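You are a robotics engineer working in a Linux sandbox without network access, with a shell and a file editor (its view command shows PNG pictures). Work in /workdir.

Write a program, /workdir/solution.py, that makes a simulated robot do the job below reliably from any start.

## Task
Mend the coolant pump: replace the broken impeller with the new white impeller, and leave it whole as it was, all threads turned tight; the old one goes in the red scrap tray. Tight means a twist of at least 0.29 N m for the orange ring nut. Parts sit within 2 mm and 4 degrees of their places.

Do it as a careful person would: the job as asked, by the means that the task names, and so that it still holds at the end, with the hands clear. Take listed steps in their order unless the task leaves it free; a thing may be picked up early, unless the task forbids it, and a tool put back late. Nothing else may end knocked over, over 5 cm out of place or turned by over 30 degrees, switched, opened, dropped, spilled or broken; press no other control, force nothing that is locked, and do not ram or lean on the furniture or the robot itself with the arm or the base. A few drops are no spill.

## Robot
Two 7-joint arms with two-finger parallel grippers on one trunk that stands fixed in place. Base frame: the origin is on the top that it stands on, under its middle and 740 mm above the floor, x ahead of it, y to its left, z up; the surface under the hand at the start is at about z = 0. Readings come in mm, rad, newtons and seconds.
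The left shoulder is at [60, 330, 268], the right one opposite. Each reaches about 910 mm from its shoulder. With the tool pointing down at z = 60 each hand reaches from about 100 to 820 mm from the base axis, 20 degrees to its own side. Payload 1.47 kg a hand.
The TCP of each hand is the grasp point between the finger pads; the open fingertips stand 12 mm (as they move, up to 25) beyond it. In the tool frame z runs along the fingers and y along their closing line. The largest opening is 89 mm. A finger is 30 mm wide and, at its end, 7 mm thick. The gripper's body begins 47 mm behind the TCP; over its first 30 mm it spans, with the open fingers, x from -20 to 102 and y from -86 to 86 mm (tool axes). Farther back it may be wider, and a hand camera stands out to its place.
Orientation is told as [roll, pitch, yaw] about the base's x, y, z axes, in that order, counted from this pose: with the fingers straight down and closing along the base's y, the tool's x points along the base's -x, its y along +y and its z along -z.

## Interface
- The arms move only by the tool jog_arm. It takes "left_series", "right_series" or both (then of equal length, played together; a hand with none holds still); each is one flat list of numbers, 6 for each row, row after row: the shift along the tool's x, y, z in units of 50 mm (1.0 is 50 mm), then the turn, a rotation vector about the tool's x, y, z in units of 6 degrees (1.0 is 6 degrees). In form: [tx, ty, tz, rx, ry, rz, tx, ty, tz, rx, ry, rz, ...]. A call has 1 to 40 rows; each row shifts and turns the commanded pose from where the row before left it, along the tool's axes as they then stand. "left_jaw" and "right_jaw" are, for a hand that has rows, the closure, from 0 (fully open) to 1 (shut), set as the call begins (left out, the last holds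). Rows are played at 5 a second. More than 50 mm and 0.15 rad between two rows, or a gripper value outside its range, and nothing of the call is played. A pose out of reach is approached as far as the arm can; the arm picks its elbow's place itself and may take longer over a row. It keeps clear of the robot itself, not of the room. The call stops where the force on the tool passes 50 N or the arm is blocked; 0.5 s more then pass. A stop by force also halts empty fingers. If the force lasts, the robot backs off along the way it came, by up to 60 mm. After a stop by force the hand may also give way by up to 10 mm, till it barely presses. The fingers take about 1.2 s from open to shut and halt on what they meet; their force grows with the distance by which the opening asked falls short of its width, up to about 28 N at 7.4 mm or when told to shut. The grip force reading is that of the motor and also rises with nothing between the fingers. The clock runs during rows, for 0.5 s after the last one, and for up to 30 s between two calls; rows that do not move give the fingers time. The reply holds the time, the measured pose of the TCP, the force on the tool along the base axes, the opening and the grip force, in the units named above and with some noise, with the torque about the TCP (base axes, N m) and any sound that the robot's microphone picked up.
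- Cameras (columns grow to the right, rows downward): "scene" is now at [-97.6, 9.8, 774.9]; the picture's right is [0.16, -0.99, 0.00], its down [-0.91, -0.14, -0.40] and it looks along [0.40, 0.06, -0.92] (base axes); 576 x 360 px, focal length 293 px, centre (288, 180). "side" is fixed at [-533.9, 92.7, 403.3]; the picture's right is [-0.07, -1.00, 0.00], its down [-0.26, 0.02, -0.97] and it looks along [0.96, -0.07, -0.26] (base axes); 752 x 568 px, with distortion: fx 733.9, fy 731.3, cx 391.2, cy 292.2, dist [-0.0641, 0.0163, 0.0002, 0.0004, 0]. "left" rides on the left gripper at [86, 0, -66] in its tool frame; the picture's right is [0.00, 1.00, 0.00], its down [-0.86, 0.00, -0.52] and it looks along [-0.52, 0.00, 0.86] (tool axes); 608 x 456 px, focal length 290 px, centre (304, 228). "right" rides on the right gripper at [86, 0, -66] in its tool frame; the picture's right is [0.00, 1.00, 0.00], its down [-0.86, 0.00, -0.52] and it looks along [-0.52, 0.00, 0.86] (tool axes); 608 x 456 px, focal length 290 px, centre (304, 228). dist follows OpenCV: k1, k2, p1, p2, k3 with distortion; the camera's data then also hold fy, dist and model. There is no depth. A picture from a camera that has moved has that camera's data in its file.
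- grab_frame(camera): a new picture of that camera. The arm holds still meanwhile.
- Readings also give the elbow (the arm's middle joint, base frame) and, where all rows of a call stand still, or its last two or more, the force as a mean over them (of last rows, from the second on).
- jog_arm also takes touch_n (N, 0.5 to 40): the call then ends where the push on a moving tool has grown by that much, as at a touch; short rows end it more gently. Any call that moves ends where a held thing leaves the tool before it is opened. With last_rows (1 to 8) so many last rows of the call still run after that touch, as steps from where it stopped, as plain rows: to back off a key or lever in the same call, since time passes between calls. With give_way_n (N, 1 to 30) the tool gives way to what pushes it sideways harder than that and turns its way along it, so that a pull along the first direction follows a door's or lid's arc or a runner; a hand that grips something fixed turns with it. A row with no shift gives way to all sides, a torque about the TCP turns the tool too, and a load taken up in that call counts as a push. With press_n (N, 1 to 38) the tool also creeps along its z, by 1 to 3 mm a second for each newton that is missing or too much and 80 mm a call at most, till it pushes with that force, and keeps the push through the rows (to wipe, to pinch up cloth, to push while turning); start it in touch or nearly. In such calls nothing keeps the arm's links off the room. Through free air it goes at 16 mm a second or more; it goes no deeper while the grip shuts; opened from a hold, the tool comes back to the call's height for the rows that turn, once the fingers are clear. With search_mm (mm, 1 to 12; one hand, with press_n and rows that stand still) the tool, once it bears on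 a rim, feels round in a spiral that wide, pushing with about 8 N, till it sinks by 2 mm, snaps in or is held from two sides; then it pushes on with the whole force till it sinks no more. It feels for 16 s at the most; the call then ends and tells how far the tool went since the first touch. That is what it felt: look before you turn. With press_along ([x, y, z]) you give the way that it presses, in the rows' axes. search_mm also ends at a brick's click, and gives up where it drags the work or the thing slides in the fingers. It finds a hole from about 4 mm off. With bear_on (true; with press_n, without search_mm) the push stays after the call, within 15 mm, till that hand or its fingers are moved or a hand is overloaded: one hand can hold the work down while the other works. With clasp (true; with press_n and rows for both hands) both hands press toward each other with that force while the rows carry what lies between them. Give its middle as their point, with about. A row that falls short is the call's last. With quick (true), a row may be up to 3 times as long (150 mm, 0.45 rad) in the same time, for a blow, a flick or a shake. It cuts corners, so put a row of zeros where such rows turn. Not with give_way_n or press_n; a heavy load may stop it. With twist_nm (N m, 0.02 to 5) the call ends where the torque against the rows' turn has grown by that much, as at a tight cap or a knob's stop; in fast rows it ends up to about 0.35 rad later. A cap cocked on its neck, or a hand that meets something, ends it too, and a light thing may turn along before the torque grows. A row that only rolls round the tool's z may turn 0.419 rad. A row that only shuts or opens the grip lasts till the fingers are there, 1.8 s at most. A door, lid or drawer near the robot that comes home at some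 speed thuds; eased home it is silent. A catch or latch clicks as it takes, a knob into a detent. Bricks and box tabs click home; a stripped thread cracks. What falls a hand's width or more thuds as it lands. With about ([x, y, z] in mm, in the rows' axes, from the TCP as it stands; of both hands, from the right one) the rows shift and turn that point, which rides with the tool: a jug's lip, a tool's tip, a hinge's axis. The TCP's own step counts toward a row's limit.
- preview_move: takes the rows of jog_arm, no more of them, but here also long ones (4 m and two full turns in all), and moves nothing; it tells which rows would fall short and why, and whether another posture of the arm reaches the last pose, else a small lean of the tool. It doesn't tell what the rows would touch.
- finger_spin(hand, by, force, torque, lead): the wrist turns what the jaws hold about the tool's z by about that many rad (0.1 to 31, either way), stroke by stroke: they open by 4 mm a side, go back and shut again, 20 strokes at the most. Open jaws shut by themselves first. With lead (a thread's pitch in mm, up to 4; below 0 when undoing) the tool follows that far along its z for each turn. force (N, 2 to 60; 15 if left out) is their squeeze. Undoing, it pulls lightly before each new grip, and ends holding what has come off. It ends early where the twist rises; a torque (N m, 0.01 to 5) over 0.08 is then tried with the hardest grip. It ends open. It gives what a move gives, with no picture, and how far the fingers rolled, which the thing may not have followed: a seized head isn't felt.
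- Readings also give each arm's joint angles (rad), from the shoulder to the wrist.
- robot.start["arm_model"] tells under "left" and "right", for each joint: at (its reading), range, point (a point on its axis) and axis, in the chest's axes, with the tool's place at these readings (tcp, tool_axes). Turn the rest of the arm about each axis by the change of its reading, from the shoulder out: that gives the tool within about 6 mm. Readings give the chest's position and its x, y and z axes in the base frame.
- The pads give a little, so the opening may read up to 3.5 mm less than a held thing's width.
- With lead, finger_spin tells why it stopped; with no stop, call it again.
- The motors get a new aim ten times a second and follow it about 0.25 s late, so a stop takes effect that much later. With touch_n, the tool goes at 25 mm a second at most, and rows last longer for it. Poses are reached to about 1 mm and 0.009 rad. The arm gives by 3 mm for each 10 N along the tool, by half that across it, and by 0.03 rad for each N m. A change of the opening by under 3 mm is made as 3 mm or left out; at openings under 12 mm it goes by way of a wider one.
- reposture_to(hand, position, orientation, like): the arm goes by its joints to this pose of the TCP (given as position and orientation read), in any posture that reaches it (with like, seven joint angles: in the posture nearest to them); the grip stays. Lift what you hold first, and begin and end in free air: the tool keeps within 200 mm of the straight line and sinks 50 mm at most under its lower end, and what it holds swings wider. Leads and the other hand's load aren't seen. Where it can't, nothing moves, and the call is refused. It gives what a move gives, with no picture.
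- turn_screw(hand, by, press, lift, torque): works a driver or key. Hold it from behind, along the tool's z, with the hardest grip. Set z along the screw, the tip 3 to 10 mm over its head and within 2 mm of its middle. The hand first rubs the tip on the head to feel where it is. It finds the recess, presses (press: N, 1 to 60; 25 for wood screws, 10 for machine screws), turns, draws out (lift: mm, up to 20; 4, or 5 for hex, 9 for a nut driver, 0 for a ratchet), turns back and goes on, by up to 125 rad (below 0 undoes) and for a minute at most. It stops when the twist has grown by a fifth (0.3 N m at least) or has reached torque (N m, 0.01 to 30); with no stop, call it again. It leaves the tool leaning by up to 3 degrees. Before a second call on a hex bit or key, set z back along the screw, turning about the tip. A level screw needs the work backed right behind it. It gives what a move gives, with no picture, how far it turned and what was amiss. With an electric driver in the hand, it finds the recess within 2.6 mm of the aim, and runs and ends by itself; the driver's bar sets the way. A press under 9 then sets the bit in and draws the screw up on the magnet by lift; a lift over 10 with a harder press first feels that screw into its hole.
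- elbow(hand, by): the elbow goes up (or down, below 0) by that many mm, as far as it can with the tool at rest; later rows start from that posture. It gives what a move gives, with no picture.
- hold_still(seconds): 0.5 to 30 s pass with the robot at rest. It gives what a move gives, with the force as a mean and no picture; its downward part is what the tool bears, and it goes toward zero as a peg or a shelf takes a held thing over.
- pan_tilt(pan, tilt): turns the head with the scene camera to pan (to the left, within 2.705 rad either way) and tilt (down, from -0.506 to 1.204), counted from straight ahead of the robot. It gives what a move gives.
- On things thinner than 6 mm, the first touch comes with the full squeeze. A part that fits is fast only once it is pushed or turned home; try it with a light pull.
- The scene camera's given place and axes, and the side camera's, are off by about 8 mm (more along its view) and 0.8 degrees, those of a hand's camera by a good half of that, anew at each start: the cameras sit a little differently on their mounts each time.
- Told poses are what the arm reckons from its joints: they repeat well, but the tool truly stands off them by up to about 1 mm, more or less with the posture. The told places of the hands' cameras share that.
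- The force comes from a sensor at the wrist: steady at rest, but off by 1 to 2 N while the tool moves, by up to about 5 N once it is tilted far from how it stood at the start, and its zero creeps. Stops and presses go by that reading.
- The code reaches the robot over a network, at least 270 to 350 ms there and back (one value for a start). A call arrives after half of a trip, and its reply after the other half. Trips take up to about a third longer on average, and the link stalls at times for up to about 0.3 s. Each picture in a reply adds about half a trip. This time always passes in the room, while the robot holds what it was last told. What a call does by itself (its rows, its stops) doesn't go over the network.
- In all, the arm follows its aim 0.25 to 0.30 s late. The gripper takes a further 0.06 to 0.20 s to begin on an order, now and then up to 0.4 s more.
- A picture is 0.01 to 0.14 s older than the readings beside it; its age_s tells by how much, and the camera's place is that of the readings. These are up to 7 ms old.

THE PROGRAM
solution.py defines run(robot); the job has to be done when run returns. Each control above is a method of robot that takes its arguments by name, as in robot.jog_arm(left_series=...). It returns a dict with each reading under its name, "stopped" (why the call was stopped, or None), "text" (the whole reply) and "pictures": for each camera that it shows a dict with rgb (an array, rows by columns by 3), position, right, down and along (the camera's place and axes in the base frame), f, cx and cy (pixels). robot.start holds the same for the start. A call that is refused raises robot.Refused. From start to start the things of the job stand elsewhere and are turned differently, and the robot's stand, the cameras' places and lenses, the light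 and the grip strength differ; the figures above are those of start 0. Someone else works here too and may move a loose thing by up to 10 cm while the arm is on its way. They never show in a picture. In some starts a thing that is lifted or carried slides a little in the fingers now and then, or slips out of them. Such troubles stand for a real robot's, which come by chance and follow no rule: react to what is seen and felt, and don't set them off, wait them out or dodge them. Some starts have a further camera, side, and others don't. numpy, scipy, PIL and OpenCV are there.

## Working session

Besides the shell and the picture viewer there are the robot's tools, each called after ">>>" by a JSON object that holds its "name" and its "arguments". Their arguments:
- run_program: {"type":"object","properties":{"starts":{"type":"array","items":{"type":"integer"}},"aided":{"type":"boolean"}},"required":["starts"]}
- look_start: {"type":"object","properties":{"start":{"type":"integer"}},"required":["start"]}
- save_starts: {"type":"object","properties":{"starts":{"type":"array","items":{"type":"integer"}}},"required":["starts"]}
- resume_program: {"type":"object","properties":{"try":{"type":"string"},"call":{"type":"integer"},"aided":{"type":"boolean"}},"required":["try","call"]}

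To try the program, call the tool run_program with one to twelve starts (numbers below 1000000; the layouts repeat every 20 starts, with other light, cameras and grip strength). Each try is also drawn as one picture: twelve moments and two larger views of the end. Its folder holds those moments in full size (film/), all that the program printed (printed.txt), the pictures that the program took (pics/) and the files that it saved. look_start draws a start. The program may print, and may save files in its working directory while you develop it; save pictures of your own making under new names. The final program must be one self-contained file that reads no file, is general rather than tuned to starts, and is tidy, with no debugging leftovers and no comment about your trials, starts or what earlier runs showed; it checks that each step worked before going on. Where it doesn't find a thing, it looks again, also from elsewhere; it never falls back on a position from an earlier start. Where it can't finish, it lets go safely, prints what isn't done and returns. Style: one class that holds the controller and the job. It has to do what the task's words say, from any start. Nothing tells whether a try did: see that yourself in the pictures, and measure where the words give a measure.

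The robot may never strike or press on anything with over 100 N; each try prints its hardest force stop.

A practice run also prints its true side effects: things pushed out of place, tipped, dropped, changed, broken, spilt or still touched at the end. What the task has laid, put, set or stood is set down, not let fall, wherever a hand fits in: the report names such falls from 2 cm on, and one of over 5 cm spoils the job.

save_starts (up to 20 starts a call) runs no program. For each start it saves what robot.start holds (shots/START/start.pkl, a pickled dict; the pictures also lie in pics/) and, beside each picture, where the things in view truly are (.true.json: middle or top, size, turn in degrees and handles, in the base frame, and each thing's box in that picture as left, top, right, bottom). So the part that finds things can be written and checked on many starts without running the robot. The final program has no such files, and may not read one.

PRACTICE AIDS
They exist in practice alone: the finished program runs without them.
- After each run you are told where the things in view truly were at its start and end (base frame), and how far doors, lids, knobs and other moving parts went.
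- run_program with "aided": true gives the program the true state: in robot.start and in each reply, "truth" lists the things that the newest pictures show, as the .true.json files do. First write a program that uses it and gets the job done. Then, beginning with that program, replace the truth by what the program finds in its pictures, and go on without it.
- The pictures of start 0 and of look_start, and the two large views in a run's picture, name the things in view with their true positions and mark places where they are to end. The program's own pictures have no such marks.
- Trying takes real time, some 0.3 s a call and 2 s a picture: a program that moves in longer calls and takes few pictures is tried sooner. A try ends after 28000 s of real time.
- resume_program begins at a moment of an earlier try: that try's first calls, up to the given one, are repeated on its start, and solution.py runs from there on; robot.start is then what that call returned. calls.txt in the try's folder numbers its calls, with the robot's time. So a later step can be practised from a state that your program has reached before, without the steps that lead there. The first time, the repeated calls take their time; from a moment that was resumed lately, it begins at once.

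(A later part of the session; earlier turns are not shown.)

```bash
cd /workdir && sed -n 800,1180p dev/main.py
```

```text
    # ------------------------------------------------------------------ finding things

    def survey(self):
        """With both arms out of the way, find the things on the bench from the head."""
        for hand in HANDS:
            self.park(hand)
        for pan in (0.1, 0.6, -0.4):
            self.state = self.robot.pan_tilt(pan=pan, tilt=1.15)
            if self.read_bench(self.photo("scene")):
                if pan != 0.1:
                    self.state = self.robot.pan_tilt(pan=0.1, tilt=1.15)
                return
        raise RuntimeError("the pump and the tray were not found")

    def read_bench(self, view):
        masks = self.colours(view)
        patches = self.blobs(cv2.morphologyEx(np.uint8(masks.mat), cv2.MORPH_OPEN, np.ones((5, 5))), 150)
        spots = [(blob.min(0) + blob.max(0)) / 2 for blob in self.blobs(masks.orange, 18)]
        if not patches or not spots or not self.find_tray(view):
            return False
        cloth = np.vstack([self.cast(view, patch, 0)[:, :2] for patch in patches if len(patch) > len(patches[0]) / 6])
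        self.mat = cv2.convexHull(np.float32(cloth))[:, 0]
        surround = cv2.blur(np.float32(masks.mat), (61, 61))
        spots.sort(key=lambda spot: -surround[int(spot[1]), int(spot[0])])
        self.pump = self.cast(view, spots[0], NUT["seat"] + 6)[0] * (1, 1, 0)
        if cv2.pointPolygonTest(self.mat, tuple(self.pump[:2]), True) < 30:
            return False
        self.housing.foot = self.pump
        for part in (self.nut, self.cover, self.old):
            part.foot = self.pump + part.seat * UP
        along = self.unit(self.tray - self.pump)
        angle = np.arctan2(along[1], along[0])
        self.fixtures["pump"] = [self.block(self.pump, 12, 4, (48, 38), angle), self.block(self.pump, 75, 37),
                                 self.block(self.pump, 120, 29),
                                 self.block(self.pump - 42 * along + 11 * np.cross(along, UP), 102, 9, (18, 0), angle)]
        self.find_leaflet(view, spots[1:])
        for patch in self.blobs(masks.blue, 2500)[:1]:
            back = np.cross(along, UP) * np.sign(np.cross(along, UP) @ self.pump)
            near = np.percentile(self.cast(view, patch, 0) @ back, 0.5) - 25
            self.fixtures["panel"] = [self.block(back * (near + 500), 2000, 0, (2000, 500), angle)]
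        return True

    def find_tray(self, view):
        """Match the tray's rectangle to the red in a picture."""
        ticks = np.arange(-800, 800, 4.0)
        plane = np.dstack([*np.meshgrid(ticks + 300, ticks), np.full((len(ticks),) * 2, 18.0)])
        votes = np.where(self.colours(view).red, 1, -1) * (1 - view.hidden)
        votes = self.sample(np.float32(votes), self.project(view, plane))
        x, y = np.meshgrid(*[np.arange(-112, 113, 4.0)] * 2)
        best = (0, None, None)
        for angle in np.radians(np.arange(0, 180, 5)):
            out = np.maximum(np.abs(x * np.cos(angle) + y * np.sin(angle)) - 77,
                             np.abs(y * np.cos(angle) - x * np.sin(angle)) - 57)
            pattern = np.where(out < 0, 1, np.where(out < 16, -1, 0))
            scores = cv2.filter2D(votes, -1, np.float32(pattern / np.abs(pattern).sum()))
            if scores.max() > best[0]:
                best = (scores.max(), plane.reshape(-1, 3)[scores.argmax()] * (1, 1, 0), angle)
        if best[0] < 0.45:
            return False
        _, self.tray, self.tray_angle = best
        self.fixtures["tray"] = [
            self.block(self.tray[:2] + out * np.array([np.cos(angle), np.sin(angle)]), 30, 1.5, (0, half), angle)
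            for angle, out, half in zip(self.tray_angle + np.arange(4) * np.pi / 2, (73, 53) * 2, (53, 73) * 2)]
        return True

    def find_leaflet(self, view, spots):
        """Place the standing leaflet by the two large orange figures in its lower row."""
        figures = [self.cast(view, spot, 55)[0] * (1, 1, 0) for spot in spots]
        pairs = [(abs(np.linalg.norm(a - b) - 270), a, b) for a, b in itertools.combinations(figures, 2)]
        pairs = [pair for pair in pairs if pair[0] < 25]
        if pairs:
            _, a, b = min(pairs, key=lambda pair: pair[0])
            back = self.unit(np.cross(a - b, UP))
            back *= np.sign(back @ (a - self.pump))
            self.fixtures["leaflet"] = [
                self.block((a + b) / 2 + back * (front + 165) / 2, top, 0, ((165 - front) / 2, 218),
                           np.arctan2(back[1], back[0]))
                for front, top in np.linspace((-46, 22), (112, 270), 12)]
        else:
            self.fixtures["leaflet"] = [self.block(figure, 270, 120) for figure in figures]

    def right_colour(self, view, part, foot, axis):
        """Whether both halves of a part's picture are orange or brown, or else grey or white, as they should be."""
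        if part is self.old and part.place == "pump":  # too dark down there to tell
            return True
        rows, columns = np.argwhere(cv2.erode(part.section, np.ones((7, 7))))[::13].T
        heights, sides = rows / 4 - 10, columns / 4 * (-1) ** np.arange(len(rows))
        points = foot + np.outer(heights, axis) + np.outer(sides, self.unit(np.cross(axis, view.eye - foot)))
        pixels = self.project(view, points)[None]
        shown = self.in_sight(points, view.eye, self.solids(part)) & (self.sample(1 - view.hidden, pixels)[0] > 0)
        red, green, blue = self.sample(cv2.GaussianBlur(view.rgb + np.float32(1), (0, 0), 1.2), pixels)[0].T
        if part in (self.nut, self.old):
            right = (red > 1.35 * blue) & (green - blue > 0.18 * (red - blue) - 2)
        else:
            right = (red < 1.45 * blue) & (red > 0.55 * blue)
        shaded = 85 if self.at_pump(foot) and foot[2] < part.seat + 8 else 60
        pale = 0.35 * np.percentile(view.rgb, 90)
        if shown.sum() < 20 or (part is self.new and np.percentile(green[shown], shaded) < pale):
            return False
        halves = [shown & (upper == (heights > 0.6 * part.height)) for upper in (False, True)]
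        return all(right[half].mean() > 0.55 for half in halves if half.sum() > 8)

    @staticmethod
    def weighted(view, weights):
        """A picture whose edges count only as much as weights tell for each pixel."""
        return SimpleNamespace(**{**vars(view), "grain": view.grain * weights[..., None]})

    def without_mouth(self, view):
        """A picture with the edges of the pump's mouth taken out, as they are easily mistaken for a part's."""
        turn = np.linspace(0, 2 * np.pi, 40)
        rims = [self.pump + np.c_[radius * np.cos(turn), radius * np.sin(turn), 0 * turn + 119] for radius in (19, 26)]
        mouth = cv2.fillPoly(np.zeros_like(view.hidden), [np.int32(self.project(view, rim)) for rim in rims], 1)
        return self.weighted(view, 1 - mouth)

    def without_known(self, view):
        """A picture with the edges of all that is known to stand on the bench toned down."""
        rows, columns = view.hidden.shape
        pixels = np.dstack(np.meshgrid(np.arange(2, columns, 4), np.arange(2, rows, 4)))
        bare = self.open_to(view.eye, self.cast(view, pixels.reshape(-1, 2), 8)).reshape(pixels.shape[:2])
        return self.weighted(view, cv2.resize(np.where(bare, 1, 0.35).astype(np.float32), (columns, rows)))

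    def fit_freely(self, view, part, foot, axis):
        """The best fit near a pose for a part that may lean on something."""
        view, spans = (self.without_mouth(view), (4, 4, 0)) if self.at_pump(foot) else (view, (12, 12, 16))
        start = self.search(view, part, [(foot, axis)], spans)[1:]
        score, foot, axis = self.settle([view], part, start, start, (4, 4, 4, 0.08, 0.08, 0.15))
        sunk = max(-self.ground(part, foot, axis)[2], 0)
        return score, foot + (view.eye - foot) * sunk / (view.eye - foot)[2], axis

    def fit_at_rest(self, view, part, foot, axis, span):
        """The best fit near a pose for a part that rests on the bench, in the tray or on the pump's axis."""
        if self.at_pump(foot):
            heights = [height for height in foot[2] + np.arange(-8, 8.1) if height > part.seat - 1.5] or [part.seat]
            plain = view if part is self.cover else self.without_mouth(view)
            start = self.search(plain, part, [(self.pump + height * UP, UP) for height in heights], (1.5, 1.5, 0))[1:]
            return self.settle([view], part, start, (np.r_[self.pump[:2], start[0][2]], UP),
                               (0.5, 0.5, 2, 0.012, 0.012, 0.012))
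        spot = self.ground(part, foot, axis)
        spot[2] = TRAY_FLOOR if self.in_tray(spot) else 0
        axis = self.fallen(part, axis)
        turns = (0, -0.15, 0.15) if abs(axis[2]) < 0.99 else (0,)
        axes = [Rotation.from_rotvec(turn * UP).apply(axis) for turn in turns]
        start = self.search(view, part, [(self.resting(part, spot, a), a) for a in axes], (span, span, 0))[1:]
        return self.settle([view], part, start, start, (3, 3, 0.7, 0.008, 0.008, 0.1))

    def choose(self, views, part, fits, least):
        """Note the best of some fits as a part's pose; False if none of them will do."""
        for score, foot, axis in sorted(fits, key=lambda fit: -fit[0]):
            if score > least and np.mean([self.right_colour(view, part, foot, axis) for view in views]) > 0.5:
                part.foot, part.axis = foot, axis
                return True
        return False

    def spot(self, view, part):
        """Find a part near its last pose; True and noted if it is there."""
        fits = [self.fit_at_rest(view, part, part.foot, part.axis, 12)]
        if fits[0][0] < part.faint + 0.25:
            score, foot, axis = self.fit_freely(view, part, part.foot, part.axis)
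            at_rest = part.axis @ self.fallen(part, part.axis) > np.cos(0.1)
            fits.append((score - 0.1 * at_rest, foot, axis))
        return self.choose([view], part, fits, part.faint)

    def spot_on_pump(self, views, part):
        """Look in pictures from several sides whether a part has fallen onto the pump; True and noted if it has."""
        plain = [self.without_mouth(view) for view in views]
        axes = [axis for ring in range(10) for axis in self.tilted([0.11 * ring], np.clip(6 * ring, 1, 36))]
        starts = []
        for axis, height in itertools.product(axes, (2, 10, 18, 26, 34)):
            ticks = np.arange(-6, 6.1, 1.5) * (1 if axis[2] > 0.85 else 1.8)
            shifts = np.reshape(np.meshgrid(ticks, ticks, np.arange(-3, 3.1, 2)), (3, -1)).T
            foot = self.pump + (part.seat + part.belly + height) * UP - part.belly * axis
            scores = sum(self.agreement(view, part, foot, axis, shifts) for view in plain)
            starts.append((scores.max(), (foot + shifts[scores.argmax()], axis)))
        starts.sort(key=lambda start: -start[0])
        fits = [self.settle(plain, part, start, start, (3, 3, 3, 0.06, 0.06, 0.06)) for _, start in starts[:4]]
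        return self.choose(views, part, fits, 0.62 * part.faint)

    def open_to(self, eye, spots):
        """Which spots just above the bench nothing known hides from eye."""
        lines = spots[:, None] + (eye - spots)[:, None] * np.linspace(0, 0.95, 24)[:, None] ** 1.5
        balls = np.concatenate([lines, np.zeros((*lines.shape[:2], 1))], 2)
        return self.gap_to_blocks(balls, self.room_blocks() + self.robot_blocks()) > 0

    def scan(self, view, part, tilts, least, ruled_out):
        """Look for a part at some tilts anywhere on the bench in a picture; its foot and axis if it is there."""
        ticks = np.arange(-420, 421, 2.5)
        plane = np.dstack([*np.meshgrid(ticks + view.eye[0], ticks + view.eye[1]), np.full((len(ticks),) * 2, 16.0)])
        view = self.without_known(view)
        grain = self.sample(view.grain, self.project(view, plane))
        grain *= np.linalg.norm(grain, axis=2, keepdims=True)
        curly = (cv2.GaussianBlur(np.linalg.norm(grain, axis=2), (0, 0), 6)
                 - np.linalg.norm(cv2.GaussianBlur(grain, (0, 0), 6), axis=2))
        peaks = (curly == cv2.dilate(curly, np.ones((13, 13)))) & (curly > 0.03)
        best = (least, None)
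        for spot, tilt in itertools.product(plane[peaks][np.argsort(-curly[peaks])[:8]] * (1, 1, 0), tilts):
            poses = [(self.resting(part, spot, axis), axis) for axis in self.tilted([tilt], 24)]
            score, *pose = self.search(view, part, poses, (24, 24, 0))
            if score > best[0] - 0.12 and self.right_colour(view, part, *pose):
                propped = tilt in PROPPED
                score, *pose = self.fit_freely(view, part, *pose) if propped else self.fit_at_rest(view, part, *pose, 4)
                score, middle = score - 0.06 * propped, np.r_[self.ground(part, *pose)[:2], 16]
                fresh = all(np.linalg.norm((middle - lead)[:2]) > 12 for lead in ruled_out)
                if score > best[0] and fresh and self.open_to(view.eye, middle[None])[0]:
                    best = score, pose
        return best[1]

    def overlooked(self, pose, spots):
        """Which spots the hand camera shows well from a tool pose."""
        axes = self.axes_of(pose)
        eye = pose[:3] + axes @ CAMERA_PLACE
        right, down, along = ((spots - eye) @ axes @ CAMERA_AXES).T
        shown = (np.abs(right) < 0.8 * along) & (down > -0.62 * along) & (down < 0.12 * along)
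        shown[shown] = self.open_to(eye, spots[shown])
        return shown

    def overlook(self, aim, height, spots, chances):
        """Take the hand camera to where it shows the most likely spots round aim; False if it cannot."""
        goals = np.array([(aim[0] + x, aim[1] + y, height, yaw, 0) for yaw in self.around(self.pose()[3])[::2]
                          for x, y in 0.45 * height * np.array([(0, 0), (1, 0), (-1, 0), (0, 1), (0, -1)])])
        own_side = goals[:, 1] * np.sign(self.model[self.hand]["point"][0][1]) > 100
        goals = goals[(goals[:, 0] > 50) | (own_side & (goals[:, 0] > -200))]
        gains = np.array([chances[self.overlooked(goal, spots)].sum() for goal in goals])
        goals, gains = goals[gains > 0], gains[gains > 0]
        return len(goals) > 0 and self.travel(goals, 0, FULL_OPENING, extra=-8 * gains / gains.max()) is not None

    def follow_up(self, part, tilts, least, ruled_out):
        """Look for a part from here, and at what is found from closer by; True and noted if it is the part."""
        found = self.scan(self.photo(), part, tilts, least, ruled_out)
        for _ in range(4):
            if not found:
                break
            lead = self.ground(part, *found)
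            near = any(self.overlook(lead, height, lead[None] + 20 * UP, np.ones(1)) for height in (170, 240))
            found = near and self.scan(self.photo(), part, tilts, least - 0.04, ruled_out)
            if found and np.linalg.norm(self.ground(part, *found) - lead) < 15:
                part.foot, part.axis = found
                return True
            ruled_out.append(lead)
        return False

    def sweep(self, part, tilts, least):
        """Look over the bench with one hand and then the other, beginning where a part was last."""
        centre = self.pump if part.last is None else part.last
        ticks = np.arange(-630, 631, 30.0)
        unseen = np.array([self.pump + (x, y, 20) for x in ticks for y in ticks if np.hypot(x, y) < 630])
        unseen = unseen[self.gap_to_blocks(np.c_[unseen, np.full(len(unseen), 12)][:, None],
                                           self.room_blocks() + self.robot_blocks()) > 0]
        for hand in sorted(HANDS, key=lambda hand: hand != self.hand):
            spots, ruled_out = unseen, []
            for _ in range(14):
                reach = np.linalg.norm(spots[:, :2] - self.model[hand]["point"][0][:2], axis=1)
                chances = np.exp(-np.linalg.norm((spots - centre)[:, :2], axis=1) / 110) * (reach < 780)
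                if not chances.any():
                    break
                self.use(hand)
                aim, doubts = spots[chances.argmax()], len(ruled_out)
                if not self.overlook(aim, 280, spots, chances):
                    spots = spots[np.linalg.norm(spots - aim, axis=1) > 120]
                    continue
                pose = self.pose()
                if self.follow_up(part, tilts, least, ruled_out):
                    return True
                if len(ruled_out) == doubts:
                    unseen = unseen[~self.overlooked(pose, unseen)]
                    spots = spots[~self.overlooked(pose, spots) & (np.linalg.norm(spots - aim, axis=1) > 20)]
        return False

    def look_for(self, part):
        """Find a part that is missing: on the pump if it was lost near there, else on the bench."""
        if part.last is not None and part.last[2] > 60 and np.linalg.norm((part.last - self.pump)[:2]) < 120:
            self.hover(195)
            if self.spot_on_pump(self.look_round(), part):
                part.place = "astray"
                return
        if not (self.sweep(part, (0,) if part.last is None else part.rests, part.faint + 0.12)
                or self.sweep(part, part.rests + PROPPED, part.faint + 0.04)):
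            raise RuntimeError(f"the {part.name} was not found")
        part.place = "astray" if self.in_tray(self.ground(part, part.foot, part.axis)) else "bench"

    def measure_load(self, view, earlier):
        """Look how the held part sits between the fingers, by the edges that have stayed put in two pictures.

        It is most likely as it was gripped; else it has slid down, or it has also turned between the pads.
        """
        part, frame = self.held, view.tool_axes
        stayed = np.sum(view.grain * earlier.grain, 2) / (np.sum(view.grain ** 2, 2) + 1e-3)
        stayed = np.clip(1.5 * stayed, 0, 1)[..., None]
        view = SimpleNamespace(**{**vars(view), **{name: stayed * vars(view)[name] for name in ("gx", "gy", "grain")}})
        foot, axis = view.tcp + frame @ part.in_hand[0], frame @ part.in_hand[1]
        sunk = self.search(view, part, [(foot - depth * UP, axis) for depth in np.arange(-3, 18, 0.7)], (0, 0, 0))[1:]
        pinch = foot + np.mean(part.shank) * axis - 4 * UP
        axes = [Rotation.from_rotvec(turn * frame[:, 1]).apply(axis) for turn in np.arange(-0.48, 0.5, 0.06)]
        turned = self.search(view, part, [(pinch - np.mean(part.shank) * axis, axis) for axis in axes],
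                             (13, 1, 11), np.array([view.axes[:, 1], frame[:, 1]]))[1:]
        fits = []
        for pose, play, sway, doubt in (((foot, axis), 0.4, 0.01, 0), (sunk, 0.6, 0.01, 0.03),
                                        (turned, 3, 0.04, 0.14 if part.steady else 0.05)):
            fit = self.settle([view], part, pose, pose, (play, 0.7, play, 0.005, sway, 0.005), frame)
            fits.append((fit[0] - doubt * (1 + np.linalg.norm(fit[1] - foot) / 12), fit))
        score, foot, axis = max(fits, key=lambda fit: fit[0])[1]
        if score > 0.35:
            part.in_hand = frame.T @ (foot - view.tcp), frame.T @ axis

    # ------------------------------------------------------------------ handling parts

    def gape(self, part):
        return ROUGH_OPENING if self.rough else part.opening

    def grips(self, *arguments):
        return np.reshape((self.rough_grips if self.rough else self.shank_grips)(*arguments), (-1, 5))

    def rough_grips(self, part, foot, axis, yaw, leans=None):
        """Tool poses that take a toppled part round its belly: across it, end to end or askew.

        In the tray, the fingers keep as far from the walls as their width allows.
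        """
        belly, floor = foot + part.belly * axis, self.ground(part, foot, axis)[2] + 3
        yaws = yaw + (np.arctan2(axis[1], axis[0]) - yaw) % (np.pi / 4) + np.pi / 4 * np.arange(-7, 7)
        radii, heights = np.transpose(part.rims)
        inward, poses = (self.tray - belly) * (1, 1, 0) * self.in_tray(belly), []
        for turn, lean in itertools.product(yaws, self.leans if leans is None else leans):
            _, closing, fingers = self.axes_of(np.array([0, 0, 0, turn, lean])).T
            centres, spans = (heights - part.belly) * (axis @ closing), radii * np.linalg.norm(np.cross(axis, closing))
            across = np.cross(closing, UP)
            middle = (belly + closing * ((centres + spans).max() + (centres - spans).min()) / 2
                      + across * np.clip(inward @ across / 3, -7, 7))
            depth = min((belly[2] - floor - 15 * abs(np.sin(lean))) / np.cos(lean), 20)
            if depth > 4:
                poses.append((*(middle + fingers * (depth - self.finger_length(0))), turn, lean))
        return poses

    def shank_grips(self, part, foot, axis, yaw, leans=None):
        """Tool poses that take a part by as much of its shank as they can, from all sides that allow it."""
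        upright = axis[2] > 0.95
        yaws = self.around(yaw)
        if abs(axis[2]) < 0.95:
            yaws = yaw + (np.arctan2(axis[1], axis[0]) - yaw) % np.pi + np.pi * np.arange(-2, 2)
        if leans is None:
            leans = self.leans if upright else np.arange(-0.75, 1.1, 0.15)
        floor = foot[2] + part.tips if upright else self.ground(part, foot, axis)[2] + 2.5
        tip = self.finger_length(part.width)
        shank = foot + np.outer(np.arange(part.shank[0], part.shank[1] + 0.1), axis)
        corners = np.array([(x, 0, z) for x in (-15, 15) for z in (tip, tip - 45)])
        offsets = np.array([(x, 0, tip - depth) for x in np.arange(-12, 13, 1.5) for depth in np.arange(-8, 22, 0.5)])
        poses = []
        for turn, lean in itertools.product(yaws, leans):
            axes = self.axes_of(np.array([0, 0, 0, turn, lean]))
            tcp = shank.mean(0) - offsets @ axes.T
            pads = tcp[:, None] + corners @ axes.T
            clear = (pads[..., 2] >= floor - 1e-6) & (((pads - foot) @ axis >= part.shank[0]) | (part is self.nut))
            x, _, z = np.moveaxis((shank - tcp[:, None]) @ axes, 2, 0)
            taken = np.clip(np.minimum(12 - np.abs(x), tip - z), 0, 1).sum(1)
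            merit = clear.all(1) * (taken - np.abs(offsets - (0, 0, tip - 15)) @ (0.2, 0, 0.01))
            if merit.max() > 4:
                poses.append((*tcp[merit.argmax()], turn, lean))
        return poses

    def grip_here(self, part):
        """The grip on a part that is nearest to how the hand stands."""
        here = self.pose()
        poses = self.grips(part, part.foot, part.axis, here[3], [here[4] * (abs(here[4]) > 0.04)])
        poses = poses[np.abs(poses[:, 3] - here[3]) < 0.4]
        if not len(poses):
            raise RuntimeError(f"the {part.name} does not lie as it seemed to")
        return poses[0]

    @staticmethod
    def slant(held):
        """The lean at which a part is upright whose axis in the tool frame is held."""
        return np.arctan2(held[0], -held[2])

    def settings(self, part, in_hand, lean, place):
        """Leans at which to set down a part that is gripped at some lean, as (lean, cost)."""
        if self.rough and abs(in_hand[1][1]) > 0.3:
            return [(lean, 36 - 5 * abs(in_hand[1][1]))]
        slant = self.slant(in_hand[1])
        if place == "pump":
            return [(slant, 0.0)]
        body, options = self.hand_balls(self.gape(part), None)[1], {}
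        for (i, rest), off, side in itertools.product(enumerate(part.rests), (0, 0.5, 1), (-1, 1)):
            lean = round((slant + side * (rest + off * part.sway) + np.pi) % (2 * np.pi) - np.pi, 6)
```

```bash
cd /workdir && sed -n 1180,1580p dev/main.py
```

```text
            lean = round((slant + side * (rest + off * part.sway) + np.pi) % (2 * np.pi) - np.pi, 6)
            pose = self.holding_at(part, in_hand, np.zeros(3), 0, lean)
            if -0.85 < lean < 1.25 and (pose[2] + body[:, :3] @ self.axes_of(pose)[2] - body[:, 3]).min() > 6:
                options[lean] = (14 if place == "bench" else 1) * i + 5 * off * part.sway
        ranked = sorted(options.items(), key=lambda option: option[1] + 3 * abs(option[0]))
        return ranked[:1 if abs(slant) < 0.6 else 4]

    def holding_at(self, part, in_hand, spot, yaw, lean):
        """The tool pose at which a part rests on a spot, given its foot and axis in the tool frame."""
        axes = self.axes_of(np.array([0, 0, 0, yaw, lean]))
        return np.r_[self.resting(part, spot, axes @ in_hand[1]) - axes @ in_hand[0], yaw, lean]

    def reach_for(self, part, place=None):
        """Bring the open fingers round a part, in a grip that suits the place it goes to."""
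        goals = self.grips(part, part.foot, part.axis, self.pose()[3], None if place else LEANS[:1])
        extra = self.tolls(self.hand, part, part.foot, part.axis, goals, place)
        spot = self.ground(part, part.foot, part.axis)
        rise = max(part.height, 53 - spot[2]) - (part.tips if part.axis[2] > 0.95 else 3) + 14
        if self.travel(goals, rise, self.gape(part), self.spared(spot, part), extra) is None:
            raise RuntimeError(f"there is no clear way to the {part.name}")
        for stage in ("over", "round"):
            last = part.foot
            if not self.spot(self.photo(), part):
                part.foot, part.last = None, last
                raise RuntimeError(f"the {part.name} is not where it was")
            if np.linalg.norm(part.foot - last) > (15 if stage == "over" else 6):
                raise RuntimeError(f"the {part.name} has moved")
            goal = self.grip_here(part)
            if stage == "over":
                self.move(np.r_[goal[:2], self.pose()[2], goal[3:]])
            if self.move(goal, step=5, touch=6):
                raise RuntimeError(f"the fingers met something on their way to the {part.name}")

    def close_on(self, part):
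        self.grip(0)
        width = self.read("grip_width")
        if not (width > 8 if self.rough else abs(width - part.width) < 4):
            self.grip(self.gape(part))
            raise RuntimeError(f"the fingers missed the {part.name}")
        tcp, axes = self.tool()
        kept = (1, self.rough, 1)
        part.in_hand = axes.T @ (part.foot - tcp) * kept, self.unit(axes.T @ part.axis * kept)
        part.steady = part.place != "astray" and part.axis[2] > 0.99

    def lift_out(self, part):
        """Lift the gripped part clear of what it stood in or on."""
        spot, before = self.ground(part, part.foot, part.axis), part.place
        self.held, part.foot, part.place = part, None, "hand"
        if self.move(self.lifted(20 if self.at_pump(spot) else 6), step=5, touch=12):
            self.release(before)
            raise RuntimeError(f"the {part.name} is stuck")
        self.move(self.lifted(max(self.brim(spot) + 20 - self.ground(part, *self.load())[2], 0)), step=25)

    def brim(self, spot):
        """The height that a load has to pass at a spot."""
        if not self.at_pump(spot):
            return 30 if self.in_tray(spot) else 10
        tops = [p.foot[2] + p.height for p in self.parts if p.foot is not None and self.at_pump(p.foot)]
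        return max([self.housing.height, *tops])

    def release(self, place):
        part = self.held
        part.foot, part.axis = self.load()
        part.place, self.held = place, None
        self.grip(self.gape(part))
        self.rough = False

    def free_spots(self, part, failed):
        """Places on the mat with room for a part and for the hand round it, the best first."""
        low, high = self.mat.min(0), self.mat.max(0)
        spots = np.array([(x, y, 0) for x in np.arange(low[0], high[0], 15) for y in np.arange(low[1], high[1], 15)
                          if cv2.pointPolygonTest(self.mat, (x, y), True) > part.radius + 8
                          and not self.in_tray(np.array([x, y, 0]))])
        balls = np.c_[spots + UP, np.zeros(len(spots))][:, None]
        room = self.gap_to_blocks(balls, self.room_blocks())
        own = self.gap_to_blocks(balls, self.robot_blocks())
        from_pump = np.linalg.norm(spots - self.pump, axis=1)
        from_base = np.linalg.norm(spots[:, :2] - self.model[self.hand]["point"][0][:2], axis=1)
        merit = (np.minimum(room, 70) + np.minimum(own, 130) + np.minimum(from_pump, 150) - 0.15 * from_pump
                 - np.maximum(np.abs(from_base - 420) - 130, 0))
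        chosen = []
        for i in np.argsort(-merit):
            if room[i] > part.radius + 22 and all(np.linalg.norm(spots[i] - spot) > 50 for spot in chosen + failed):
                chosen.append(spots[i])
        return chosen[:5]

    def next_grips(self, part, spots, axes):
        """What it costs to grip a part again that is let go on each spot, if it does not come to stand upright."""
        rough, self.rough, costs = self.rough, False, {}
        cases = [(*spot, *self.fallen(part, axis).round(1)) for spot, axis in zip(spots, axes)]
        for case in set(cases):
            spot, axis = np.array(case[:3]), self.fallen(part, np.array(case[3:]))
            ways = {0: 0} if axis[2] > 0.95 else self.ease(
                self.hand, part, self.resting(part, spot, axis), axis, "bench", (-0.6, 0.75))
            costs[case] = min(ways.values(), default=50)
        self.rough = rough
        return np.array([costs[case] for case in cases])

    def check_tray(self, view):
        """Find the tray anew in a picture from over it, or else from higher up."""
        if not self.find_tray(view):
            pose = self.pose()
            self.rise_to(pose[2] + 130)
            if not self.find_tray(self.photo()):
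                raise RuntimeError("the tray is not where it was")
            self.move(pose)

    def carry(self, place, failed):
        """Carry the held part over a place and line it up. Returns the spot and the pose to go down to."""
        part, here = self.held, self.pose()
        spots = self.free_spots(part, failed) if place == "bench" else [self.destination(part, place)]
        settings = self.settings(part, part.in_hand, here[4], place)
        if not spots or not settings:
            raise RuntimeError(f"there is no room to set the {part.name} down")
        spots, yaws, leans, costs = zip(*[(spot, yaw, *setting) for spot in spots for yaw in self.around(here[3])
                                          for setting in settings])
        goals = np.array([self.holding_at(part, part.in_hand, *option) for option in zip(spots, yaws, leans)])
        if place == "bench":
            costs = costs + self.next_grips(part, spots, self.axes_of(goals) @ part.in_hand[1])
        rise = self.brim(spots[0]) + 20 - spots[0][2]
        goal = self.travel(goals, rise + (60 if place == "tray" else 35), None, self.spared(spots[0]), costs)
        if goal is None:
            raise RuntimeError(f"there is no clear way for the {part.name} to the {place}")
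        spot, earlier = spots[np.abs(goals - goal).sum(1).argmin()], self.photo()
        if place == "tray":
            self.check_tray(earlier)
            if np.linalg.norm(self.destination(part, place) - spot) > 25:
                return self.carry(place, failed)
            spot = self.destination(part, place)
        self.move(goal + (0, 0, rise, 0, 0), step=15)
        tilt = goal[4] - self.slant(part.in_hand[1])
        if not self.rough:
            self.measure_load(self.photo(), earlier)
        lean = (tilt + self.slant(part.in_hand[1]) + np.pi) % (2 * np.pi) - np.pi
        goal = self.holding_at(part, part.in_hand, spot, self.pose()[3], lean)
        self.move(goal + (0, 0, rise, 0, 0))
        return spot, goal

    def height_over(self, spot):
        return self.ground(self.held, *self.load())[2] - spot[2]

    def lower(self, spot, goal):
        """Lower the held part until it bears, feeling for the opening at the pump. True if it is down on its spot."""
        fitting = self.at_pump(spot)
        gate = self.held.gate if fitting else 3
        near = goal + (0, 0, gate + 4, 0, 0)
        if not (self.move(near, step=5, touch=3) or self.move(near)
                or self.move(goal - (0, 0, 9, 0, 0), step=2, touch=3)):
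            return False
        if fitting and 2 < self.height_over(spot) < gate + 4:
            self.play(np.zeros((2, 6)), press_n=6, search_mm=6, press_along=(-UP @ self.tool()[1]).tolist())
        return self.height_over(spot) < (3 if fitting else 14)

    def put(self, place):
        """Set the held part down on the bench, in the tray or in the pump, and see how it has ended."""
        part, failed = self.held, []
        while not self.lower(*(aim := self.carry(place, failed))):
            failed.append(aim[0])
            part.steady = False
            if len(failed) > 2:
                raise RuntimeError(f"the {part.name} does not go down to its place")
            self.move(self.lifted(25), step=10)
        spot = aim[0]
        self.release("astray")
        self.move(self.lifted(part.height - part.tips + (10 if part.axis[2] > 0.99 else 45)), step=15)
        if place != "pump":
            part.axis = self.fallen(part, part.axis)
            part.foot = self.resting(part, spot, part.axis)
        if not self.spot(self.photo(), part):
            part.foot, part.last = None, spot
        elif place != "pump" or self.seated(part, spot[2]):
            part.place = place

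    def best_hand(self, part, place):
        """The hand that suits a part and its place best, or None if neither can take it.

        One that keeps failing gives the other a turn.
        """
        other = HANDS[self.hand == "left"]
        cost = self.effort(self.hand, part, place) + 20 * (self.failures > 2)
        if cost > 7 and self.effort(other, part, place) < cost - 5:
            return other
        return self.hand if np.isfinite(cost) else None

    def fetch(self, part, place):
        """Pick a part up by its shank; if neither hand can, lean further and take a toppled one roughly."""
        hand = self.best_hand(part, place)
        if not hand:
            self.rough, self.leans = part.axis[2] < 0.95, LEANS + MORE_LEANS
            hand = self.best_hand(part, place)
        self.use(hand or self.hand)
        self.reach_for(part, place)
        self.close_on(part)
        self.lift_out(part)

    def bring(self, part, place):
        """Take a part to a place. One that has toppled is first stood up on the bench.

        One that has fallen into the tray is set down there anew if it can be taken.
        """
        toppled = part.axis[2] < 0.9
        if place == "tray" and self.in_tray(part.foot + part.belly * part.axis) and self.failures > 2:
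            part.place = place
        if part is self.nut and self.at_pump(part.foot) and part.foot[2] < part.seat + LOOSE + 3:
            self.unscrew()
        else:
            self.fetch(part, place)
        self.put("bench" if (toppled or self.rough) and place == "pump" else place)

    # ------------------------------------------------------------------ the thread

    def free_turn(self):
        """How far the hand can turn over the pump from where it stands, clockwise (below 0) and against."""
        ends = []
        for way in (-1, 1):
            path = self.pose() + np.outer(way * 0.2 * np.arange(36), (0, 0, 0, 1, 0))
            cost = self.strain(self.hand, self.read("joint angles"), path[None], NUT["opening"], self.spared(self.pump))
            count = int(np.logical_and.accumulate(np.isfinite(cost[0])).sum()) - 1
            while count > 1 and not self.allowed(path[:count]):
                count -= 2
            ends.append(way * 0.2 * max(count - 1, 0))
        if ends[1] - ends[0] < 1.2:
            raise RuntimeError("no room to turn the hand over the pump")
        return ends

    def roll(self, angle, pitch=0.0, pace=0.3, **guard):
        """Turn the hand about the upright, counter-clockwise and upwards along a thread if positive."""
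        count = int(np.ceil(abs(angle) / pace))
        row = np.array([0, 0, -angle / (2 * np.pi) * pitch / 50, 0, 0, -np.degrees(angle) / 6]) / max(count, 1)
        return self.play(np.tile(row, (count, 1)), **guard)

    def wind_up(self, way, most):
        """Turn the open hand back, take the nut, and tell how far it can now be turned that way."""
        self.grip(self.nut.opening)
        back, forth = np.abs(self.free_turn())[::way]
        back = np.clip(most - forth, 0, back)
        self.roll(-way * back)
        self.nut.foot, self.nut.axis = np.r_[self.pump[:2], self.nut.foot[2]], UP
        self.move(self.grip_here(self.nut))
        self.close_on(self.nut)
        return min(back + forth, most)

    def unscrew(self):
        """Turn the nut until a light pull lifts it off."""
        nut = self.nut
        self.use(self.turner)
        self.reach_for(nut)
        for _ in range(24):
            angle = self.wind_up(1, max((nut.seat + LOOSE + 0.4 - nut.foot[2]) / PITCH * 2 * np.pi, 1.5))
            self.roll(angle, PITCH)
            nut.foot = nut.foot + angle / (2 * np.pi) * PITCH * UP
            if nut.foot[2] > nut.seat + LOOSE and not self.move(self.lifted(5), step=2, touch=5):
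                nut.foot = nut.foot + 5 * UP
                self.lift_out(nut)
                return
            if nut.foot[2] > nut.seat + LOOSE + 3:
                break
        self.grip(nut.opening)
        raise RuntimeError("the ring nut does not come off")

    def twist(self):
        """The steady twist on the tool about the upright."""
        self.state = self.robot.hold_still(seconds=0.5)
        return self.read("torque")[2]

    def tighten(self):
        """Turn the nut on in small steps; True if the twist on it is read as tight more than once."""
        self.grip(self.nut.opening)
        idle, twists = self.twist(), []
        for _ in range(int(self.wind_up(-1, 0.45) / 0.035)):
            self.roll(-0.035)
            twists.append(self.twist() - idle)
        self.grip(self.nut.opening)
        return sum(twist > TIGHT for twist in twists) > 1

    def run_down(self):
        """Turn the nut down its thread until it resists at its seat; False if it jams on the way."""
        nut, jams = self.nut, 0
        for _ in range(24):
            brisk = (nut.foot[2] - nut.seat - 0.8) / PITCH * 2 * np.pi
            angle = self.wind_up(-1, max(brisk, 0) + 5)
            brisk = np.clip(brisk, 0, angle)
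            stopped = self.roll(-brisk, PITCH, twist_nm=0.2) or self.roll(brisk - angle, PITCH, 0.1, twist_nm=0.2)
            nut.foot = nut.foot - angle / (2 * np.pi) * PITCH * UP
            self.grip(nut.opening)
            if stopped or nut.foot[2] < nut.seat:
                if not self.spot(self.photo(), nut):
                    raise RuntimeError("the ring nut is not seen on the pump")
                if stopped and nut.foot[2] < nut.seat + 1.5:
                    return True
                jams += 1
            if jams > 3:
                break
        return False

    def screw_on(self):
        """Run the nut down, tighten it and look at it. If it jams, the cover under it is in doubt."""
        self.use(self.turner)
        self.reach_for(self.nut)
        if not self.run_down():
            self.cover.place = "astray"
            raise RuntimeError("the ring nut does not come home")
        if not (any(self.tighten() for _ in range(3)) and any(self.tighten() for _ in range(3))):
            raise RuntimeError("the ring nut is not tight yet")
        self.move(self.lifted(35), step=15)
        view = self.photo()
        self.tight = all(self.spot(view, part) and self.seated(part, part.seat) for part in (self.nut, self.cover))
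        if not self.tight:
            raise RuntimeError("the ring nut and the cover are not seen in their seats")

    # ------------------------------------------------------------------ the job

    def prepare(self):
        """Find the pump, choose the hand for the thread and get it ready."""
        self.survey()
        turner = min(HANDS, key=lambda hand: 2 * self.ease(hand, self.nut, self.nut.foot).get(0.0, 50)
                     + self.effort(hand, self.old, "tray"))
        self.use(turner)
        self.turner = turner

    def unplaced(self):
        """The parts that are not yet where they are to end, with their places, in the order of the job."""
        goals = [(self.old, "tray"), (self.new, "pump"), (self.cover, "pump"), (self.nut, "pump")]
        return list(itertools.dropwhile(lambda goal: goal[0].place == goal[1], goals))

    def next_step(self):
        """What has to be done next as things stand, as (words, action, arguments); None at the end."""
        if not self.turner:
            return "find the pump and the tray", self.prepare
        if self.held:
            return f"set the {self.held.name} down", self.put, "bench"
        for part in self.parts:
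            if part.foot is None:
                return f"find the {part.name}", self.look_for, part
        unplaced = self.unplaced()
        if not unplaced:
            return None if self.tight else ("screw the ring nut tight", self.screw_on)
        in_the_way = [(part, "bench") for part, _ in unplaced[:0:-1] if part.place != "bench"]
        part, place = (in_the_way + unplaced)[0]
        return f"bring the {part.name} to the {place}", self.bring, part, place

    def attempt(self, action, *arguments):
        """Do something; after a mishap tell of it and get the hand clear of the work. True if all went well."""
        try:
            action(*arguments)
            return True
        except (RuntimeError, self.robot.Refused) as mishap:
            print(f"Mishap: {mishap}.")
        if action != self.back_off:
            self.attempt(self.back_off)
        return False

    def back_off(self):
        self.rough = self.rough and bool(self.held)
        if self.hand:
            if self.shut and not self.held:
                self.grip(float(np.clip(self.read("grip_width") + 14, 40, FULL_OPENING)))
            self.rise_to(self.brim(self.pose()[:3]) + 85)

    def start_afresh(self):
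        posture = self.ready(self.hand)[0]
        self.withdraw(posture)
        self.swing(self.hand, posture)

    def let_go(self):
        """Lower the held part onto whatever is below it and leave it there."""
        self.move(self.lifted(-self.ground(self.held, *self.load())[2] - 5), step=5, touch=3)
        self.release("astray")

    def mend(self):
        """Take step after step. One that fails or keeps coming up is done in more and more varied ways."""
        tries, failures = Counter(), Counter()
        while step := self.next_step():
            words, action, *arguments = step
            self.failures, self.variety = failures[words], 2 * max(tries[words] - 4, 0)
            self.leans = LEANS + MORE_LEANS if self.failures > 1 else LEANS
            if tries[words] >= 14 or self.failures >= (3 if action == self.look_for else 7):
                break
            if self.failures in (2, 4) and self.hand:
                self.attempt(self.start_afresh)
            tries[words] += 1
            failures[words] = 0 if self.attempt(action, *arguments) else self.failures + 1
        if self.held:
            self.attempt(self.put, "bench")
        if self.held:
            self.attempt(self.let_go)
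        self.attempt(self.stow)
        if step:
            undone = [f"the {part.name} is not set in the {place}" for part, place in self.unplaced()]
            print(f"Could not {step[0]}. Not done: {'; '.join(undone + ['the ring nut is not tightened'])}.")
        else:
            print("The pump is mended and the broken impeller is in the scrap tray.")


def run(robot):
    PumpRepair(robot).mend()
```

```bash
cd /workdir && cat solution.py && ls runs | tail -20 && ls runs/024_start51 && cat dev/aid.py | head -120
```

```text
import numpy as np
def run(robot):
    s=robot.start
    h=min(("left","right"),key=lambda h:s[h+"_position"][2])
    def jog(rows,**k): return robot.jog_arm(**{h+"_series":rows,**{(h+"_jaw" if a=="jaw" else a):b for a,b in k.items()}})
    def yaw():
        r=robot.grab_frame(camera=h); return [o["yaw"] for o in r["truth"] if o["name"]=="orange ring nut" and "centre" in o]
    def T(tag,n=10,sec=0.5):
        R=[robot.hold_still(seconds=sec) for _ in range(n)]; t=[r[h+"_torque"][2] for r in R]
        print(tag,t,"mean %.2f"%np.mean(t),"hand %.1f"%np.degrees(R[-1][h+"_orientation"][2]),"nut",yaw(),R[-1][h+"_grip_width"],R[-1][h+"_grip_force"])
        return R[-1]
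    jog([0,0,0.1,0,0,0]*7)
    T("open",4)
    jog([0.]*6,jaw=1.0); r=T("shut"); print(r["text"]); T("long",4,3.0)
    for i in range(8):
        jog([0,0,0,0,0,np.degrees(0.025)/6]); T("cw")
    T("long",4,3.0)
    jog([0.]*6,jaw=0.12); jog([0.]*6,jaw=1.0)
    for i in range(14):
        jog([0,0,0,0,0,-np.degrees(0.025)/6]); T("ccw")
022_start47
022_start49
023_start38
023_start43
024_start50
024_start51
024_start52
024_start53
024_start54
024_start55
024_start56
024_start57
024_start58
024_start59
024_start60
024_start61
025_start57
026_start47
027_start51
028_start51
calls.txt
film
film.png
log.txt
pics
printed.txt
shots.pkl
solution.py


import pickle, time, traceback
TRUE = {"ring nut": "orange ring nut", "inlet cover": "grey inlet cover", "broken impeller": "broken impeller", "new impeller": "white impeller"}
np.set_printoptions(precision=2, suppress=True, linewidth=220)
import builtins
LOG = open("log.txt", "w", buffering=1)
def print(*a): builtins.print(*a, file=LOG)


class Spy:
    def __init__(s, robot):
        s.r = robot; s.start = robot.start; s.Refused = robot.Refused; s.n = 0; s.truth = {}; s.job = None; s.note(robot.start); s.t = 0
    def note(s, r):
        s.fresh = {o["name"]: o for o in r.get("truth") or [] if "centre" in o}
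        s.truth.update(s.fresh)
    def __getattr__(s, name):
        def call(**k):
            s.n += 1
            try:
                r = getattr(s.r, name)(**k)
            except s.r.Refused as e:
                print(f"   #{s.n} {name} REFUSED {e}"); raise
            s.t = r.get("time", s.t)
            if name == "grab_frame": s.note(r); s.picture = r["pictures"][k["camera"]]
            ex = [x for x in r["text"].split("\n") if not x.startswith(("time", "left_", "right_", "chest", "head", "left joints", "right joints", "taken", "every row"))]
            if name in ("reposture_to", "elbow"):
                h = k["hand"]; print(f"   #{s.n} {name} t={s.t} {h} p={r[h + '_position']}")
            if ex and name != "hold_still" and not (len(ex) == 1 and "as much as was asked" in ex[0]): print(f"   #{s.n} {name}: {' / '.join(ex)[:200]}")
            return r
        return call


class Aided(PumpRepair):
    shots = []
    def say(s, *a): print(f"#{s.robot.n} t={s.robot.t:.0f}", *a)
    def photo(s, camera=None):
        v = super().photo(camera); p = dict(s.robot.picture); p["rgb"] = cv2.imencode(".png", p["rgb"])[1]
        s.shots.append(dict(n=s.robot.n, picture=p, camera=camera or s.hand, state={k: x for k, x in s.state.items() if k not in ("pictures", "truth")}, truth=dict(s.robot.fresh),
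                            mount=dict(s.mount), by=[f.name for f in traceback.extract_stack()[-5:-1]], pump=s.pump, held=s.held and (s.held.name, s.held.in_hand),
                            parts={p.name: (p.foot, p.axis, p.place) for p in s.parts},
                            world=pickle.dumps({k: getattr(s, k, None) for k in ("fixtures", "tray", "tray_angle", "mat", "parked", "pump_seen", "turner")})))
        return v
    def off(s, part, foot, axis):
        o = s.robot.fresh.get(TRUE[part.name]); mid = foot + axis * part.height / 2
        return f"mid {mid.round()} tilt {np.degrees(np.arccos(np.clip(axis[2], -1, 1))):.0f}" + (f"/{o['tilt']} err {(mid - o['centre']).round(1)}" if o else "")
    def next_step(s):
        r = super().next_step(); s.say("== STEP", r and r[0]); return r
    def calibrate(s):
        super().calibrate(); t = s.robot.truth.get("orange ring nut"); s.say("mount", s.mount[s.hand][:3], s.mount[s.hand][3:] * 1000, "pump", s.pump, t and t["centre"])
    def settle(s, *a, **k):
        r = super().settle(*a, **k); s.scores.append(round(float(r[0]), 2)); return r
    scores = []
    def spot(s, view, part):
        s.scores = []; ok = super().spot(view, part); s.say("spot" if ok else "spot FAILED", part.name, s.scores, s.off(part, part.foot, part.axis)); return ok
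    def spot_on_pump(s, view, part):
        s.scores = []; t = time.process_time(); ok = super().spot_on_pump(view, part); o = s.robot.truth.get(TRUE[part.name])
        s.say("on pump", ok, part.name, s.scores, s.off(part, part.foot, part.axis) if ok else o and (o["centre"], o["tilt"]), f"cpu {time.process_time() - t:.1f}"); return ok
    def best_hand(s, part, place):
        h = super().best_hand(part, place)
        if h != s.hand or s.rough: s.say("best hand", h, "ROUGH" * bool(s.rough))
        return h
    def scan(s, view, part, *a):
        s.scores = []; r = super().scan(view, part, *a); o = s.robot.fresh.get(TRUE[part.name])
        s.say("scan", part.name, sorted(s.scores)[-2:], s.off(part, *r) if r else f"none; true {o and (o['centre'], o['tilt'])}"); return r
    def measure_load(s, *a):
        s.scores = []; p = s.held; before = p.in_hand; super().measure_load(*a)
        s.say("load" if max(s.scores) > .35 else "load FAILED", p.name, s.scores, "slid", (p.in_hand[0] - before[0]).round(1), s.off(p, *s.load()))
    def find_tray(s, view):
        ok = super().find_tray(view); o = s.robot.fresh.get("red scrap tray"); s.say("tray", ok, s.tray, round(np.degrees(s.tray_angle)), o and (o["centre"], o["yaw"])); return ok
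    def travel(s, *a, **k):
        t = time.process_time(); g = super().travel(*a, **k)
        s.say("travel", s.hand, "NONE" if g is None else f"{g[:3].round()} {np.degrees(g[3:]).round()}", f"cpu {time.process_time() - t:.1f}"); return g
    def roll(s, angle, pitch=0.0, *a, **k):
        r = super().roll(angle, pitch, *a, **k)
        if pitch and angle: s.say(f"roll {angle:.2f} stop={r} z", s.read("position")[2], "F", s.read("contact_force"), "T", s.read("torque")[2])
        return r
    def tighten(s):
        s.tw = []; r = super().tighten(); s.say("TIGHTEN", r, s.tw); return r
    def twist(s):
        r = super().twist(); s.tw.append(round(float(r), 2)); return r
    def lower(s, spot, goal):
        r = super().lower(spot, goal); s.say("lowered" if r else "lower FAILED", f"high {s.height_over(spot):.1f} F", s.read("contact_force")); return r
    def close_on(s, part):
        super().close_on(part)
        if part is not s.nut or part.place != "pump": s.say("closed", part.name, s.read("grip_width"), part.in_hand[0], "F", s.read("contact_force"))
    # ---- practice only: let go of a load on purpose, to rehearse the recovery
    drops = 0
    def put(s, place):
        if not hasattr(s, "rng"):
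            s.rng = np.random.default_rng(int(abs(s.robot.start["pictures"]["scene"]["f"]) * 1000) + SEED); s.puts = 0
            s.when = sorted(s.rng.choice(WHICH, min(DROPS, len(WHICH)), replace=False))
        key = (s.held.name[:3], place)
        order = [("rin", "bench"), ("inl", "bench"), ("bro", "tray"), ("new", "pump"), ("inl", "pump"), ("rin", "pump")]
        if key in order and order.index(key) in s.when:
            s.when.remove(order.index(key)); part = s.held
            there = s.free_spots(part, [])[0] if place == "bench" else s.destination(part, place)
            here = s.pose(); u = s.rng.choice([0, s.rng.uniform(0, 1), s.rng.uniform(0, 1), 1]); xy = here[:2] + u * (there[:2] - here[:2]) + s.rng.normal(0, 8, 2)
            z = max(here[2], (here[2] if u == 0 else 175)) + s.rng.uniform(0, 25)
            lean = s.rng.uniform(-.7, .7)
            mode = s.rng.choice(["pump", "near"]) if MODE == "any" else MODE
            if mode == "pump":
                spot = s.pump + np.r_[s.rng.normal(0, 4, 2), s.brim(s.pump) + s.rng.uniform(3, 12)]; lean = s.rng.uniform(-.25, .25)
                s.travel(np.array([s.holding_at(part, part.in_hand, spot, y, lean) for y in s.around(here[3])]), 0 + 25, None, s.spared(s.pump)); s.move(s.lifted(-25))
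            else:
                if mode == "near":
                    a = s.rng.uniform(0, 6.28); xy = s.pump[:2] + s.rng.uniform(55, 100) * np.array([np.cos(a), np.sin(a)]); z = s.rng.uniform(160, 200); lean = s.rng.choice([-1, 1]) * s.rng.uniform(.5, .9)
                if s.travel(np.array([(*xy, z, y, lean) for y in s.around(here[3])]), 0) is None: s.travel(np.array([(*xy, z + 30, y, lean / 2) for y in s.around(here[3])]), 0)
            s.say("INJECTED DROP", mode, part.name, s.pose().round(1))
            s.state = s.robot.jog_arm(**{s.hand + "_series": [0.] * 6, s.hand + "_jaw": float(1 - (part.width + 12) / 89)}); s.shut = True
            s.state = s.robot.jog_arm(**{s.hand + "_series": [0.] * 6}); part.last, part.place, s.held = s.load()[0], "astray", None
            raise RuntimeError("(let go on purpose)")
        super().put(place)


def run(robot):
    job = Aided(Spy(robot))
    try:
        job.mend()
        builtins.print("done" if job.tight else "NOT DONE", round(job.robot.t))
```

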